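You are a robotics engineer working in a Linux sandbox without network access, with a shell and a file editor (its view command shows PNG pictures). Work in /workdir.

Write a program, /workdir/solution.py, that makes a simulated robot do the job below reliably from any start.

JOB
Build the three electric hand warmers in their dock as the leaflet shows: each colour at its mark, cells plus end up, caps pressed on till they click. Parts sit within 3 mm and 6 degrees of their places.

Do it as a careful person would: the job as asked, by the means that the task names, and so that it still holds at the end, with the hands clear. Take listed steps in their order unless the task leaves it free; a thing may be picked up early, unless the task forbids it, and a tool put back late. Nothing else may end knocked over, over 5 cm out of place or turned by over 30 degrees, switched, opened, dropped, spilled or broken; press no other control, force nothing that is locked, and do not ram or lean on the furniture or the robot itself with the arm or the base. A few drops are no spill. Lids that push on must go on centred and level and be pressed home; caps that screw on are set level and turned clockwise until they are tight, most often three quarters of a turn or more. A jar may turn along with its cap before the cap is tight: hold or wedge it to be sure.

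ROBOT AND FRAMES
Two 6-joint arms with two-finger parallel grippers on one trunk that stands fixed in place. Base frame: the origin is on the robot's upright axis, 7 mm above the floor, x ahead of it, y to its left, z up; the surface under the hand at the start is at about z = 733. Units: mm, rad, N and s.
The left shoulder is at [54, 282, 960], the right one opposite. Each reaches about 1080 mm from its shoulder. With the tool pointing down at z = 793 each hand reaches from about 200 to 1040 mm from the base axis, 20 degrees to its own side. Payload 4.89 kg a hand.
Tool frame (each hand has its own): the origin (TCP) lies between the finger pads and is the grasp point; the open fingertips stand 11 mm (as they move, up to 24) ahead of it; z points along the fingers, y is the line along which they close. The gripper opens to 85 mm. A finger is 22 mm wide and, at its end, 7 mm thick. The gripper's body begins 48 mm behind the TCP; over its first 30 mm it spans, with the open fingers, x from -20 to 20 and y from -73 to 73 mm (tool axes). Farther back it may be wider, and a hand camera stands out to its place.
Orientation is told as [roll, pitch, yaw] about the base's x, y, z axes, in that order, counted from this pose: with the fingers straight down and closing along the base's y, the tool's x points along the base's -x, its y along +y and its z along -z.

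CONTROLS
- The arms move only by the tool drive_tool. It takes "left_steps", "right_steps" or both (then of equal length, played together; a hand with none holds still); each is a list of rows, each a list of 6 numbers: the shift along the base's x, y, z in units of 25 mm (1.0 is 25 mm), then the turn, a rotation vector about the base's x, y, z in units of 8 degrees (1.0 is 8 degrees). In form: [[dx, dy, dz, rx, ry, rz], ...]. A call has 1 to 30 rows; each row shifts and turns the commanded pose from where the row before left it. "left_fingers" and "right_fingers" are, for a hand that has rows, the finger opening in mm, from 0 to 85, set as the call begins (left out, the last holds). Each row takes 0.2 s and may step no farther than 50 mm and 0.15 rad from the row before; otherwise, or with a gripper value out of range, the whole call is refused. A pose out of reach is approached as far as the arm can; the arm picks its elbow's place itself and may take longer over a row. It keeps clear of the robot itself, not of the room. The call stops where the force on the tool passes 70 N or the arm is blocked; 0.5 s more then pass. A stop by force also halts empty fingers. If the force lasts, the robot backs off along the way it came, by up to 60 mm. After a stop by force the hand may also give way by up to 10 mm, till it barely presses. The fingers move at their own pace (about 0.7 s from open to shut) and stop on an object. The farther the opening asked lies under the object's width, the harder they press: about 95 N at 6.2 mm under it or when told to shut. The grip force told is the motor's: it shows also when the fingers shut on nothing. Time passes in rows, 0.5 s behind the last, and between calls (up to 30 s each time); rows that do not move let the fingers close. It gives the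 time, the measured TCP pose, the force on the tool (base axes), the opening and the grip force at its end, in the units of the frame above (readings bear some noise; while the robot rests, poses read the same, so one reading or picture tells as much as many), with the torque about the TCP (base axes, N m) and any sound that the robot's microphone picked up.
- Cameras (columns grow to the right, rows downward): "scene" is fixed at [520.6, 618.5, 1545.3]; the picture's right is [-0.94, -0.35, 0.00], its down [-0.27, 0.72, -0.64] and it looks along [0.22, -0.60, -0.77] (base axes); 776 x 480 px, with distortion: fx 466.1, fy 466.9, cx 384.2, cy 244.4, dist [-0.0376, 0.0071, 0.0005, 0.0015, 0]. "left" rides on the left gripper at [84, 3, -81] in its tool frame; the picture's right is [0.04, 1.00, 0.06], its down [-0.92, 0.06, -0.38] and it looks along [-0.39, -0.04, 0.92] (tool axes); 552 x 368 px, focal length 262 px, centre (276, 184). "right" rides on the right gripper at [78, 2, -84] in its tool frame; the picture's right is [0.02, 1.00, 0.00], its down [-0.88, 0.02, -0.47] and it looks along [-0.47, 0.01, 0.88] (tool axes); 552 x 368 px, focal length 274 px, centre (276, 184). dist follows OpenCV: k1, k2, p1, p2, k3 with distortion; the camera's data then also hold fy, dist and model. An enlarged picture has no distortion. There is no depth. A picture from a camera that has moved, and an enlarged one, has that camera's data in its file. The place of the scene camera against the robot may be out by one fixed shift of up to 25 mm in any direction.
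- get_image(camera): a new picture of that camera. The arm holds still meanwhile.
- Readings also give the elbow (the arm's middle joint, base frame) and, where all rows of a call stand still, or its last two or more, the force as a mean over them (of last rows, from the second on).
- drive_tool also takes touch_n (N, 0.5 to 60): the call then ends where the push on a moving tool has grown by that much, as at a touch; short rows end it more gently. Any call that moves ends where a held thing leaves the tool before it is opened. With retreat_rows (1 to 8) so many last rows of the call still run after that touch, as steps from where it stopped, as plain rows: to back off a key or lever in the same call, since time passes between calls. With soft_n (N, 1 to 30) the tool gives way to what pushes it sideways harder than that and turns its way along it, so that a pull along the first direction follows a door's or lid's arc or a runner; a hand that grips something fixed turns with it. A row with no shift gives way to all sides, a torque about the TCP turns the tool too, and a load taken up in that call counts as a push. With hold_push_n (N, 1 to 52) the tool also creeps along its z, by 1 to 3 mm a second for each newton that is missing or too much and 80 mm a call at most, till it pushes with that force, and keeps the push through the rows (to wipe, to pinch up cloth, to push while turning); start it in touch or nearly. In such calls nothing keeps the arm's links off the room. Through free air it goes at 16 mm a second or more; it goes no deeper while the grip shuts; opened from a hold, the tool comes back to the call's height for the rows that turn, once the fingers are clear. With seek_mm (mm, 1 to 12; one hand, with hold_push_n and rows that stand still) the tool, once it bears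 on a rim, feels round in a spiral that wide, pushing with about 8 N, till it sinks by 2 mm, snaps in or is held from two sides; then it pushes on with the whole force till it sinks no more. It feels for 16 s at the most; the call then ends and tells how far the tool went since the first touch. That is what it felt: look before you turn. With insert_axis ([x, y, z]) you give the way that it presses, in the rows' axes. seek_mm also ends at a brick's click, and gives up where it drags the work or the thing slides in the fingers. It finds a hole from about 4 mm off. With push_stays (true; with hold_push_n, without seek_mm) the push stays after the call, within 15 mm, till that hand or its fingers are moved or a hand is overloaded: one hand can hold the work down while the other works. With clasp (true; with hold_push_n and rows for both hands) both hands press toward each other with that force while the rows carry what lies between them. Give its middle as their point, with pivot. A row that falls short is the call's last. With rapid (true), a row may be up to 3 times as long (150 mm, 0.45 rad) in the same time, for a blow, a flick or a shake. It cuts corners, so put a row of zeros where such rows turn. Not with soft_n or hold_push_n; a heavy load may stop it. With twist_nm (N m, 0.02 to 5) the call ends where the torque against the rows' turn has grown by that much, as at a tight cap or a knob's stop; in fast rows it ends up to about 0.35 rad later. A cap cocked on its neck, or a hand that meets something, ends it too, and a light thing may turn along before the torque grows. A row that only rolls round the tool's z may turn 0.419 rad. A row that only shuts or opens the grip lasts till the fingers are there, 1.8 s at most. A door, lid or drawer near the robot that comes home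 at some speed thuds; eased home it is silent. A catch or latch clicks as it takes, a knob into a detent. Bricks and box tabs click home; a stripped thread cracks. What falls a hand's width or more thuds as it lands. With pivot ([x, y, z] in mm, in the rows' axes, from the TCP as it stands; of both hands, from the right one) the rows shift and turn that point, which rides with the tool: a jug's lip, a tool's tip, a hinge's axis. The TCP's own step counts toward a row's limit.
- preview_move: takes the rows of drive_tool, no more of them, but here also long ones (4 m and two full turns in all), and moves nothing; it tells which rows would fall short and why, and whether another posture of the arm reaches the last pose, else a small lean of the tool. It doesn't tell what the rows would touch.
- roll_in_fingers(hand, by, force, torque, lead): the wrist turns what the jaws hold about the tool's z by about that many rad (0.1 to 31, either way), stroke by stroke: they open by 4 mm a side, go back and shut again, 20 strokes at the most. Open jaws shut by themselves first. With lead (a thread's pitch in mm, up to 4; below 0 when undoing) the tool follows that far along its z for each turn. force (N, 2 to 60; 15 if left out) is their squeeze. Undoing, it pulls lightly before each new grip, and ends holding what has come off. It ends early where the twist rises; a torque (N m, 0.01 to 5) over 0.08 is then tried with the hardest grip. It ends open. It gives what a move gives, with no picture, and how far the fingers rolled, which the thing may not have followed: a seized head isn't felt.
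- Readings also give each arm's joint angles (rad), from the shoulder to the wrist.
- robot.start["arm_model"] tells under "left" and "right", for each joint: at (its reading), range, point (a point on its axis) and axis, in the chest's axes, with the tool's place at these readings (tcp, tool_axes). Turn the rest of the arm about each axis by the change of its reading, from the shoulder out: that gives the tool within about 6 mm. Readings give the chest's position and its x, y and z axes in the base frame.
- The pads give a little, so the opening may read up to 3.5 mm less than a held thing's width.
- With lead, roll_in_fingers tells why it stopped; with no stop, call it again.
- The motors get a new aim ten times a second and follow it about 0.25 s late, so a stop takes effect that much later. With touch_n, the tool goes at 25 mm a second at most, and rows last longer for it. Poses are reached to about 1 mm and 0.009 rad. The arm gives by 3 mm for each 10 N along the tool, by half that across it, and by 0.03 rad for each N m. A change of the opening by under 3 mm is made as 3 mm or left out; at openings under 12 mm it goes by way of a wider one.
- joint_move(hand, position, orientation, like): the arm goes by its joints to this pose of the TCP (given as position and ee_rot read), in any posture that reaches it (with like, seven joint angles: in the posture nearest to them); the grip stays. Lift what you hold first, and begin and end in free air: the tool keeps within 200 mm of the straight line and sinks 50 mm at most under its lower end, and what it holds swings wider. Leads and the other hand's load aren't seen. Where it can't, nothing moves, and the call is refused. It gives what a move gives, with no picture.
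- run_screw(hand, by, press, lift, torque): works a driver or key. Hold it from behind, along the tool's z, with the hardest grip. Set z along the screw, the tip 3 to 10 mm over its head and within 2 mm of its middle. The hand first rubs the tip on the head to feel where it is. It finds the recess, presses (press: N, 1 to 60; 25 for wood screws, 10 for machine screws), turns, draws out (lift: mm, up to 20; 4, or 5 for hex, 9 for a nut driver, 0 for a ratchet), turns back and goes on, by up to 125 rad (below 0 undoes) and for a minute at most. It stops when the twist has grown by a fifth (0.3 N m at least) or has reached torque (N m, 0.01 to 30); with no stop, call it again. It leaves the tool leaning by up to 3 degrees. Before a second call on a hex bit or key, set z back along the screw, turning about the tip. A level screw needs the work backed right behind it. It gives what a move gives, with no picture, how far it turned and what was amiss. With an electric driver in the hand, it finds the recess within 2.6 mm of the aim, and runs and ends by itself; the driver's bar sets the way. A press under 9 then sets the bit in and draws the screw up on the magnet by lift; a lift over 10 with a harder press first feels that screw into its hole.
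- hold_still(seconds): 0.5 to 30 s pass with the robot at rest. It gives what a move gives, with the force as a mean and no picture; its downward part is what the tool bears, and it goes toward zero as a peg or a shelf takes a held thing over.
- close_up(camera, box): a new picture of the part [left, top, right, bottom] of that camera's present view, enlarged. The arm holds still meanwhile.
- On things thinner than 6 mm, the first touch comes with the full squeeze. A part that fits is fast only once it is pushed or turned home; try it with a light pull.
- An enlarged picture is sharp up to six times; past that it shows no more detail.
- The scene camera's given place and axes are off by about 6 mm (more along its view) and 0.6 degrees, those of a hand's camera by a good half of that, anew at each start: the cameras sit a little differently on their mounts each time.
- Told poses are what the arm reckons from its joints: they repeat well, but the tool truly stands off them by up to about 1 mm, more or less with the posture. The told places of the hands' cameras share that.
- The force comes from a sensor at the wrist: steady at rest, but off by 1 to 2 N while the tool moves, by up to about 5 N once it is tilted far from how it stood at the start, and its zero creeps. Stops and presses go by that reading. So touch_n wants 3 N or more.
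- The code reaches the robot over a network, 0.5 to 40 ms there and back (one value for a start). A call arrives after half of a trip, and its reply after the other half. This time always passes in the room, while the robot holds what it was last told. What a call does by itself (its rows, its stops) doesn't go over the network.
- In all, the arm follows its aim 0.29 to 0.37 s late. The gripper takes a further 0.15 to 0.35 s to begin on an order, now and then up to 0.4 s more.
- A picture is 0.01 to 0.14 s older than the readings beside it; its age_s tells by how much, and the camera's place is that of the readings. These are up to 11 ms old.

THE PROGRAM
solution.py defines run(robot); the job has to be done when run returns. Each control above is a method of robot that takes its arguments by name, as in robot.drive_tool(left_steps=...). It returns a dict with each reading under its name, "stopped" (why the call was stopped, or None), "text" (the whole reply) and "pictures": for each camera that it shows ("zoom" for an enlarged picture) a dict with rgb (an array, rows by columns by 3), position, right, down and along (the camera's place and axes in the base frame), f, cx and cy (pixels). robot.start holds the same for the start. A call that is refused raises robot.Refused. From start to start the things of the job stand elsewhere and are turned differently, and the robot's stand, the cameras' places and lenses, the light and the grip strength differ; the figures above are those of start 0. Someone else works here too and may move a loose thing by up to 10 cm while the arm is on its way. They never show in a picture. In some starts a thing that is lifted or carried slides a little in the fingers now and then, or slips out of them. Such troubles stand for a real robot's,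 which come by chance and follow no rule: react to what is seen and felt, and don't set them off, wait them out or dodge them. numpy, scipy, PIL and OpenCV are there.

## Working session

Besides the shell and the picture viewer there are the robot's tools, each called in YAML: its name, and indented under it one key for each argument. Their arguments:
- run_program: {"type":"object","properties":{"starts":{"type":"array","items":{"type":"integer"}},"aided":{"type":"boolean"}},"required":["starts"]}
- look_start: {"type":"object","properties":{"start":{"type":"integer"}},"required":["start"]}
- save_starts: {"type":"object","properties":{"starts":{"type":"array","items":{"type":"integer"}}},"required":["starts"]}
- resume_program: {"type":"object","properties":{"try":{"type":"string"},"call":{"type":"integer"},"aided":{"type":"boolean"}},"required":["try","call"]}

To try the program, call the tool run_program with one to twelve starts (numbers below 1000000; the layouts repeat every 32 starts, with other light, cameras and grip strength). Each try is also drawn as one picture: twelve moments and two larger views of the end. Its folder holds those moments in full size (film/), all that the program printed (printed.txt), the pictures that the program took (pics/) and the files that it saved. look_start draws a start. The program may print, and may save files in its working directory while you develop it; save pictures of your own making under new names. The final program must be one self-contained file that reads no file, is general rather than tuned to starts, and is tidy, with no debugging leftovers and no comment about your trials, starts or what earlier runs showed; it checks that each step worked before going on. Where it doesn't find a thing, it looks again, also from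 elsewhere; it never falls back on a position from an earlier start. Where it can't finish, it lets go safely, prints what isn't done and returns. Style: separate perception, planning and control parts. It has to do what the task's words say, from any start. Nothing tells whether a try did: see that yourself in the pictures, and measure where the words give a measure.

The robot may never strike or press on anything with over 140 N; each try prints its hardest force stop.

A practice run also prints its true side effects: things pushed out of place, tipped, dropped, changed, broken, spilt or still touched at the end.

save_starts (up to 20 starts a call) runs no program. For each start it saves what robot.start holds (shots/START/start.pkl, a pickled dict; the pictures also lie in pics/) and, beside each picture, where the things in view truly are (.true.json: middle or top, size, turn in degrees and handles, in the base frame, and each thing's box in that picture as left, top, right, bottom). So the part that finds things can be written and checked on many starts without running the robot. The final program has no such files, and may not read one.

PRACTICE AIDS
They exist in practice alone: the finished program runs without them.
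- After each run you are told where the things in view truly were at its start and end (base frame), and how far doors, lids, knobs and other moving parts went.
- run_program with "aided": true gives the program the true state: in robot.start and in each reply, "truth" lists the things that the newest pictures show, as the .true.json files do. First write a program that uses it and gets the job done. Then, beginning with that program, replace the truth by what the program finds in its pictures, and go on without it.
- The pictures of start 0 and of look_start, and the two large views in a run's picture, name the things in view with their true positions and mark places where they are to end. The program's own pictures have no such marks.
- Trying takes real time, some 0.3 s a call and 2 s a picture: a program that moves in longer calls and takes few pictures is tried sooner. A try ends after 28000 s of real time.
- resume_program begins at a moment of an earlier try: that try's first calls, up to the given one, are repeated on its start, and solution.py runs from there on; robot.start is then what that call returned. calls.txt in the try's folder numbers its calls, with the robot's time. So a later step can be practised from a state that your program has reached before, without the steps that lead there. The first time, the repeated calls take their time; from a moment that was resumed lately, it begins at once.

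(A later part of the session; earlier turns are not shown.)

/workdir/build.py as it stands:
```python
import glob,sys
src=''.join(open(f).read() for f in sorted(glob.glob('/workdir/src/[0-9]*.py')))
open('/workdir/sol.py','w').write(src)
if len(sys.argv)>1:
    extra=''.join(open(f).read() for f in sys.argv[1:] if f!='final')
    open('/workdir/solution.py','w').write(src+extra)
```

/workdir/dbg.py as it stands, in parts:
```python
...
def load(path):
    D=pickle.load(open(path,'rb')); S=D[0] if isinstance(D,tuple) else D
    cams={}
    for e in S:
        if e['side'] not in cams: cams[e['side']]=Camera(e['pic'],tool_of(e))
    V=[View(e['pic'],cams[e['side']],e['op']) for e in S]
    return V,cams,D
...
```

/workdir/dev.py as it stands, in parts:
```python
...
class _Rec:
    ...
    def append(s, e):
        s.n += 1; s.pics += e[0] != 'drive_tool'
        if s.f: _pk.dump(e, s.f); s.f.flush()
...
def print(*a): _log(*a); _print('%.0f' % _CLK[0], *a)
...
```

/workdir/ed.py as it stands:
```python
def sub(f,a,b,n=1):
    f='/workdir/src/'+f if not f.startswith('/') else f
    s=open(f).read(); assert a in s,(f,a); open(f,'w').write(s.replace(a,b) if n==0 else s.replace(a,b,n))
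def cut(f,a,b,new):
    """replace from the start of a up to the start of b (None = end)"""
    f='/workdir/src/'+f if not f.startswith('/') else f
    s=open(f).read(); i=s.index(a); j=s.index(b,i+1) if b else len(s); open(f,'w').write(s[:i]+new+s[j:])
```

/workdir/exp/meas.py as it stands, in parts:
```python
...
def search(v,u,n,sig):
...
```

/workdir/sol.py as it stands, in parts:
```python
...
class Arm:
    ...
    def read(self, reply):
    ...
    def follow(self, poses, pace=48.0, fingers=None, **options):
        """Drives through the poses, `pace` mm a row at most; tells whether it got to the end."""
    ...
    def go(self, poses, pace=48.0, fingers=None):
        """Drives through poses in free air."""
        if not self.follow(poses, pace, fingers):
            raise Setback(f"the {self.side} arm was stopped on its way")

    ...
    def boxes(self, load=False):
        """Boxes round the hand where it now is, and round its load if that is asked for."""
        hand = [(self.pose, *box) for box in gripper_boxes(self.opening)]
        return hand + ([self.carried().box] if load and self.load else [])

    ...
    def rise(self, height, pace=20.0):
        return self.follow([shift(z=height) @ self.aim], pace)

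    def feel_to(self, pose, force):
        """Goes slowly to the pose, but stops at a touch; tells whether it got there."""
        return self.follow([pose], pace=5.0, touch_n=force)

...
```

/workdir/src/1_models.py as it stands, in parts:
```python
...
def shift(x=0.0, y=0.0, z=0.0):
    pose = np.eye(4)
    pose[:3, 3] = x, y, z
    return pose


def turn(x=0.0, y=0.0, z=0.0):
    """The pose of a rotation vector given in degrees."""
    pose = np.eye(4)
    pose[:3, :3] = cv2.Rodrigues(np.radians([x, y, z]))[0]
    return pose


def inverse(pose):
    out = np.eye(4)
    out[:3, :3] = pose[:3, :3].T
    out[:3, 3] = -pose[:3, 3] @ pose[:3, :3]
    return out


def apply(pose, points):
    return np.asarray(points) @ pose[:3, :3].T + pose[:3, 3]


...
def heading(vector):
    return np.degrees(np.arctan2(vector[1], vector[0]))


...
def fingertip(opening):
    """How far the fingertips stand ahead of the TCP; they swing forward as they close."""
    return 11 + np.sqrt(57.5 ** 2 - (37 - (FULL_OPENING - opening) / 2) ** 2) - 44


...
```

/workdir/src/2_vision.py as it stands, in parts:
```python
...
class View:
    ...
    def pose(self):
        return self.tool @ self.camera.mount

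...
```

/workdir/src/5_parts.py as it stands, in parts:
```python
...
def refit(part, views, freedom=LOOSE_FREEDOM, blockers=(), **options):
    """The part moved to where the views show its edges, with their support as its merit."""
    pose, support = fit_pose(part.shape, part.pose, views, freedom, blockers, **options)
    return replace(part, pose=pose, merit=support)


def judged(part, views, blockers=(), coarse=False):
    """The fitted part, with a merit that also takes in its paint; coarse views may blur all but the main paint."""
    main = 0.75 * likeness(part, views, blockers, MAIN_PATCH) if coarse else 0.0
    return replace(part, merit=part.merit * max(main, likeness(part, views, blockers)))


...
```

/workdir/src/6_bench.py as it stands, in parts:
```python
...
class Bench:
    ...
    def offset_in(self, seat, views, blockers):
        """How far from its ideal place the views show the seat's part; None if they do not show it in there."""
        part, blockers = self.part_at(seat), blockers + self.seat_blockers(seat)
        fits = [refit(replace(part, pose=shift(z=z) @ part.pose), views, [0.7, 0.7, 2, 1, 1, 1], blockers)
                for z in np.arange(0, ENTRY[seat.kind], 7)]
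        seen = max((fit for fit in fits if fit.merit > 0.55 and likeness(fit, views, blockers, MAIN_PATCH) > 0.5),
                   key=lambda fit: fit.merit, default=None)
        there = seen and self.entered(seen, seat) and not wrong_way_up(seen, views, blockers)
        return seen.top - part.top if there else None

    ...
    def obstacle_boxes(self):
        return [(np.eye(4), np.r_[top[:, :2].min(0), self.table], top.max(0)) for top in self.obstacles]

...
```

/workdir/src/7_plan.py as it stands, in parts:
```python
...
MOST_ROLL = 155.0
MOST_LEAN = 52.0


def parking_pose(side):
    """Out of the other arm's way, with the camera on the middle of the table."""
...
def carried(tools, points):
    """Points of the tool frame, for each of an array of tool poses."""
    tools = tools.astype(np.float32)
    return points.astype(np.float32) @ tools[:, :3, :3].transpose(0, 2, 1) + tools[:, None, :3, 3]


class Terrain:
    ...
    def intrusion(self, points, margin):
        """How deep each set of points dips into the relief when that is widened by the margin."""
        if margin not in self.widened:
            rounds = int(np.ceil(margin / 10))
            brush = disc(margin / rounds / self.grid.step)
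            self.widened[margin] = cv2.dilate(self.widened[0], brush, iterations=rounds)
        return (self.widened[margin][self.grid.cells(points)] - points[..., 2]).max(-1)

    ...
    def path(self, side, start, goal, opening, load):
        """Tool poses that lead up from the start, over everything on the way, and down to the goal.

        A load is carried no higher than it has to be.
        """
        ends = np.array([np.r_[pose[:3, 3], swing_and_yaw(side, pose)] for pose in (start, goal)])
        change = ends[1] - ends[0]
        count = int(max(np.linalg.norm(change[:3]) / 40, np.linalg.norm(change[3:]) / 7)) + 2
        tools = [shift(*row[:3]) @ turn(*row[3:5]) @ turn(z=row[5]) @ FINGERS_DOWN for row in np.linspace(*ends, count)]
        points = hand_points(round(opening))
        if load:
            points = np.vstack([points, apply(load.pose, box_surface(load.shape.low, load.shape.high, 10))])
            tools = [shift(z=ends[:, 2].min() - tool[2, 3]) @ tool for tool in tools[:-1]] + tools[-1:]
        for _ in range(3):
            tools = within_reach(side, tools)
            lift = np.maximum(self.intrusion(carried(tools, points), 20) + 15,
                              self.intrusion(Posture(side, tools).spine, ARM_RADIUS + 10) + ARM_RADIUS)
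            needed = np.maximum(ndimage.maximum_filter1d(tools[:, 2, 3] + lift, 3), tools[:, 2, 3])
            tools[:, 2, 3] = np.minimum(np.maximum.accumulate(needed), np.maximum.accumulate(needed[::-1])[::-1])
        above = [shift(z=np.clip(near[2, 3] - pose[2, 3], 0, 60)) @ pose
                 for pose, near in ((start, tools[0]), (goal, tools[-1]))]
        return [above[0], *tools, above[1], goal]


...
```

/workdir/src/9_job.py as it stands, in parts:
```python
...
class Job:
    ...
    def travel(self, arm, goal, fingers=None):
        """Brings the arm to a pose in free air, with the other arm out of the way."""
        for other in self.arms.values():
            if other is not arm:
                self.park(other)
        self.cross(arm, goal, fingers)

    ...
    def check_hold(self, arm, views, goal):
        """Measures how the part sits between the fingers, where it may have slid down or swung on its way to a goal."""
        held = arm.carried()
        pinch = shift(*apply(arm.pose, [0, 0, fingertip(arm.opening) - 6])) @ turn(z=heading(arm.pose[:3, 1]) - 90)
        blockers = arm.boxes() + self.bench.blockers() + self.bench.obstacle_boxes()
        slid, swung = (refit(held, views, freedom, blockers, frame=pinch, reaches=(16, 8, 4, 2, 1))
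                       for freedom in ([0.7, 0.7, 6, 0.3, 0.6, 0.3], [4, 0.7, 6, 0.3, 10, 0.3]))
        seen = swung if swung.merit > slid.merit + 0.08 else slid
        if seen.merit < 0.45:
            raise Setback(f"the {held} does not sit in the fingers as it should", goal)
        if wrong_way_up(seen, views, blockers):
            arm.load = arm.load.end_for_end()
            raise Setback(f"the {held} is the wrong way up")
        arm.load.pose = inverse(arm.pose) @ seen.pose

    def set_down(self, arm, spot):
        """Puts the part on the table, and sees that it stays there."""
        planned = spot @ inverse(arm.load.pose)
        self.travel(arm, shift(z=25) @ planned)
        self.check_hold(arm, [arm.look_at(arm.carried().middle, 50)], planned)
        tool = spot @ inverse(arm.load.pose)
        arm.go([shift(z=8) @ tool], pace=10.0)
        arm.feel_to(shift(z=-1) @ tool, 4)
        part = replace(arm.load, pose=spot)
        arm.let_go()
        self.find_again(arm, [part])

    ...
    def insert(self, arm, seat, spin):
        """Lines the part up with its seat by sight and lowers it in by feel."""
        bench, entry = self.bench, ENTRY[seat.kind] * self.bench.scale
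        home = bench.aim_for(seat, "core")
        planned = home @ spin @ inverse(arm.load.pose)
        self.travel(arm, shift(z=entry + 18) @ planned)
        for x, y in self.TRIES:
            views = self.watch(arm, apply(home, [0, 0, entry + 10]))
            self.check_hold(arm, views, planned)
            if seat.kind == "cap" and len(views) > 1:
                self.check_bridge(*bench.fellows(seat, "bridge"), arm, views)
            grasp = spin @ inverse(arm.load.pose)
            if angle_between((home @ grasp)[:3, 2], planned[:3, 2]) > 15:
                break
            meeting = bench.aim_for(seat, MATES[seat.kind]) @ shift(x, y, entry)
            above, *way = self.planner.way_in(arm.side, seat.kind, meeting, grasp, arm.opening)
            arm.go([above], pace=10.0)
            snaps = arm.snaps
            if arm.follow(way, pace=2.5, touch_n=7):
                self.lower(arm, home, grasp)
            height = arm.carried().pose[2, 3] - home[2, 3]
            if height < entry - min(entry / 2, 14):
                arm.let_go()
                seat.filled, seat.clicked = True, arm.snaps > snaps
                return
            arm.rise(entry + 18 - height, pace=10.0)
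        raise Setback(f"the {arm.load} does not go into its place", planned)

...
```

View /workdir/runs/030_start147/film.png

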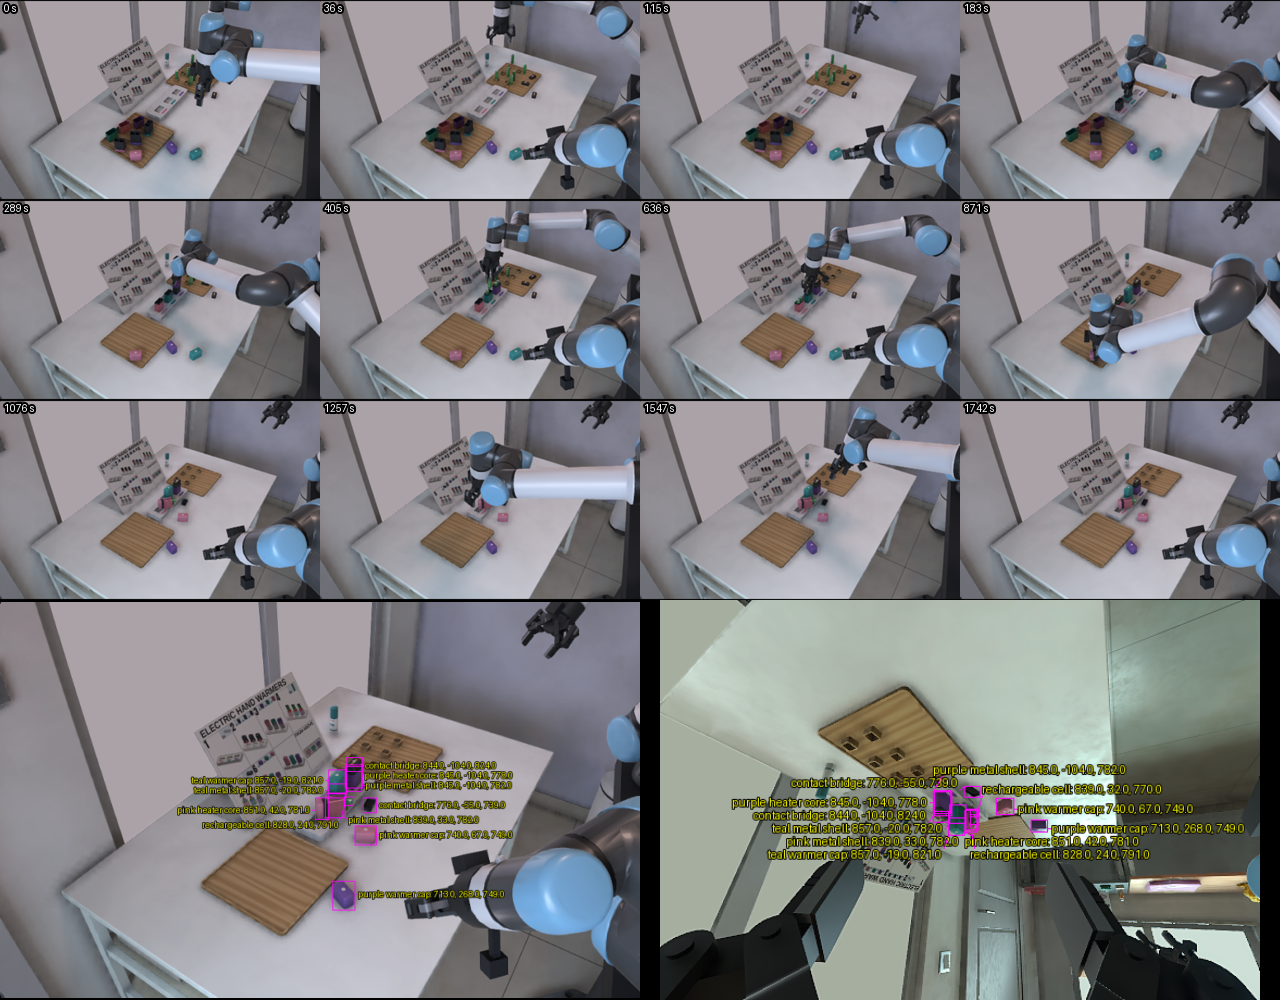

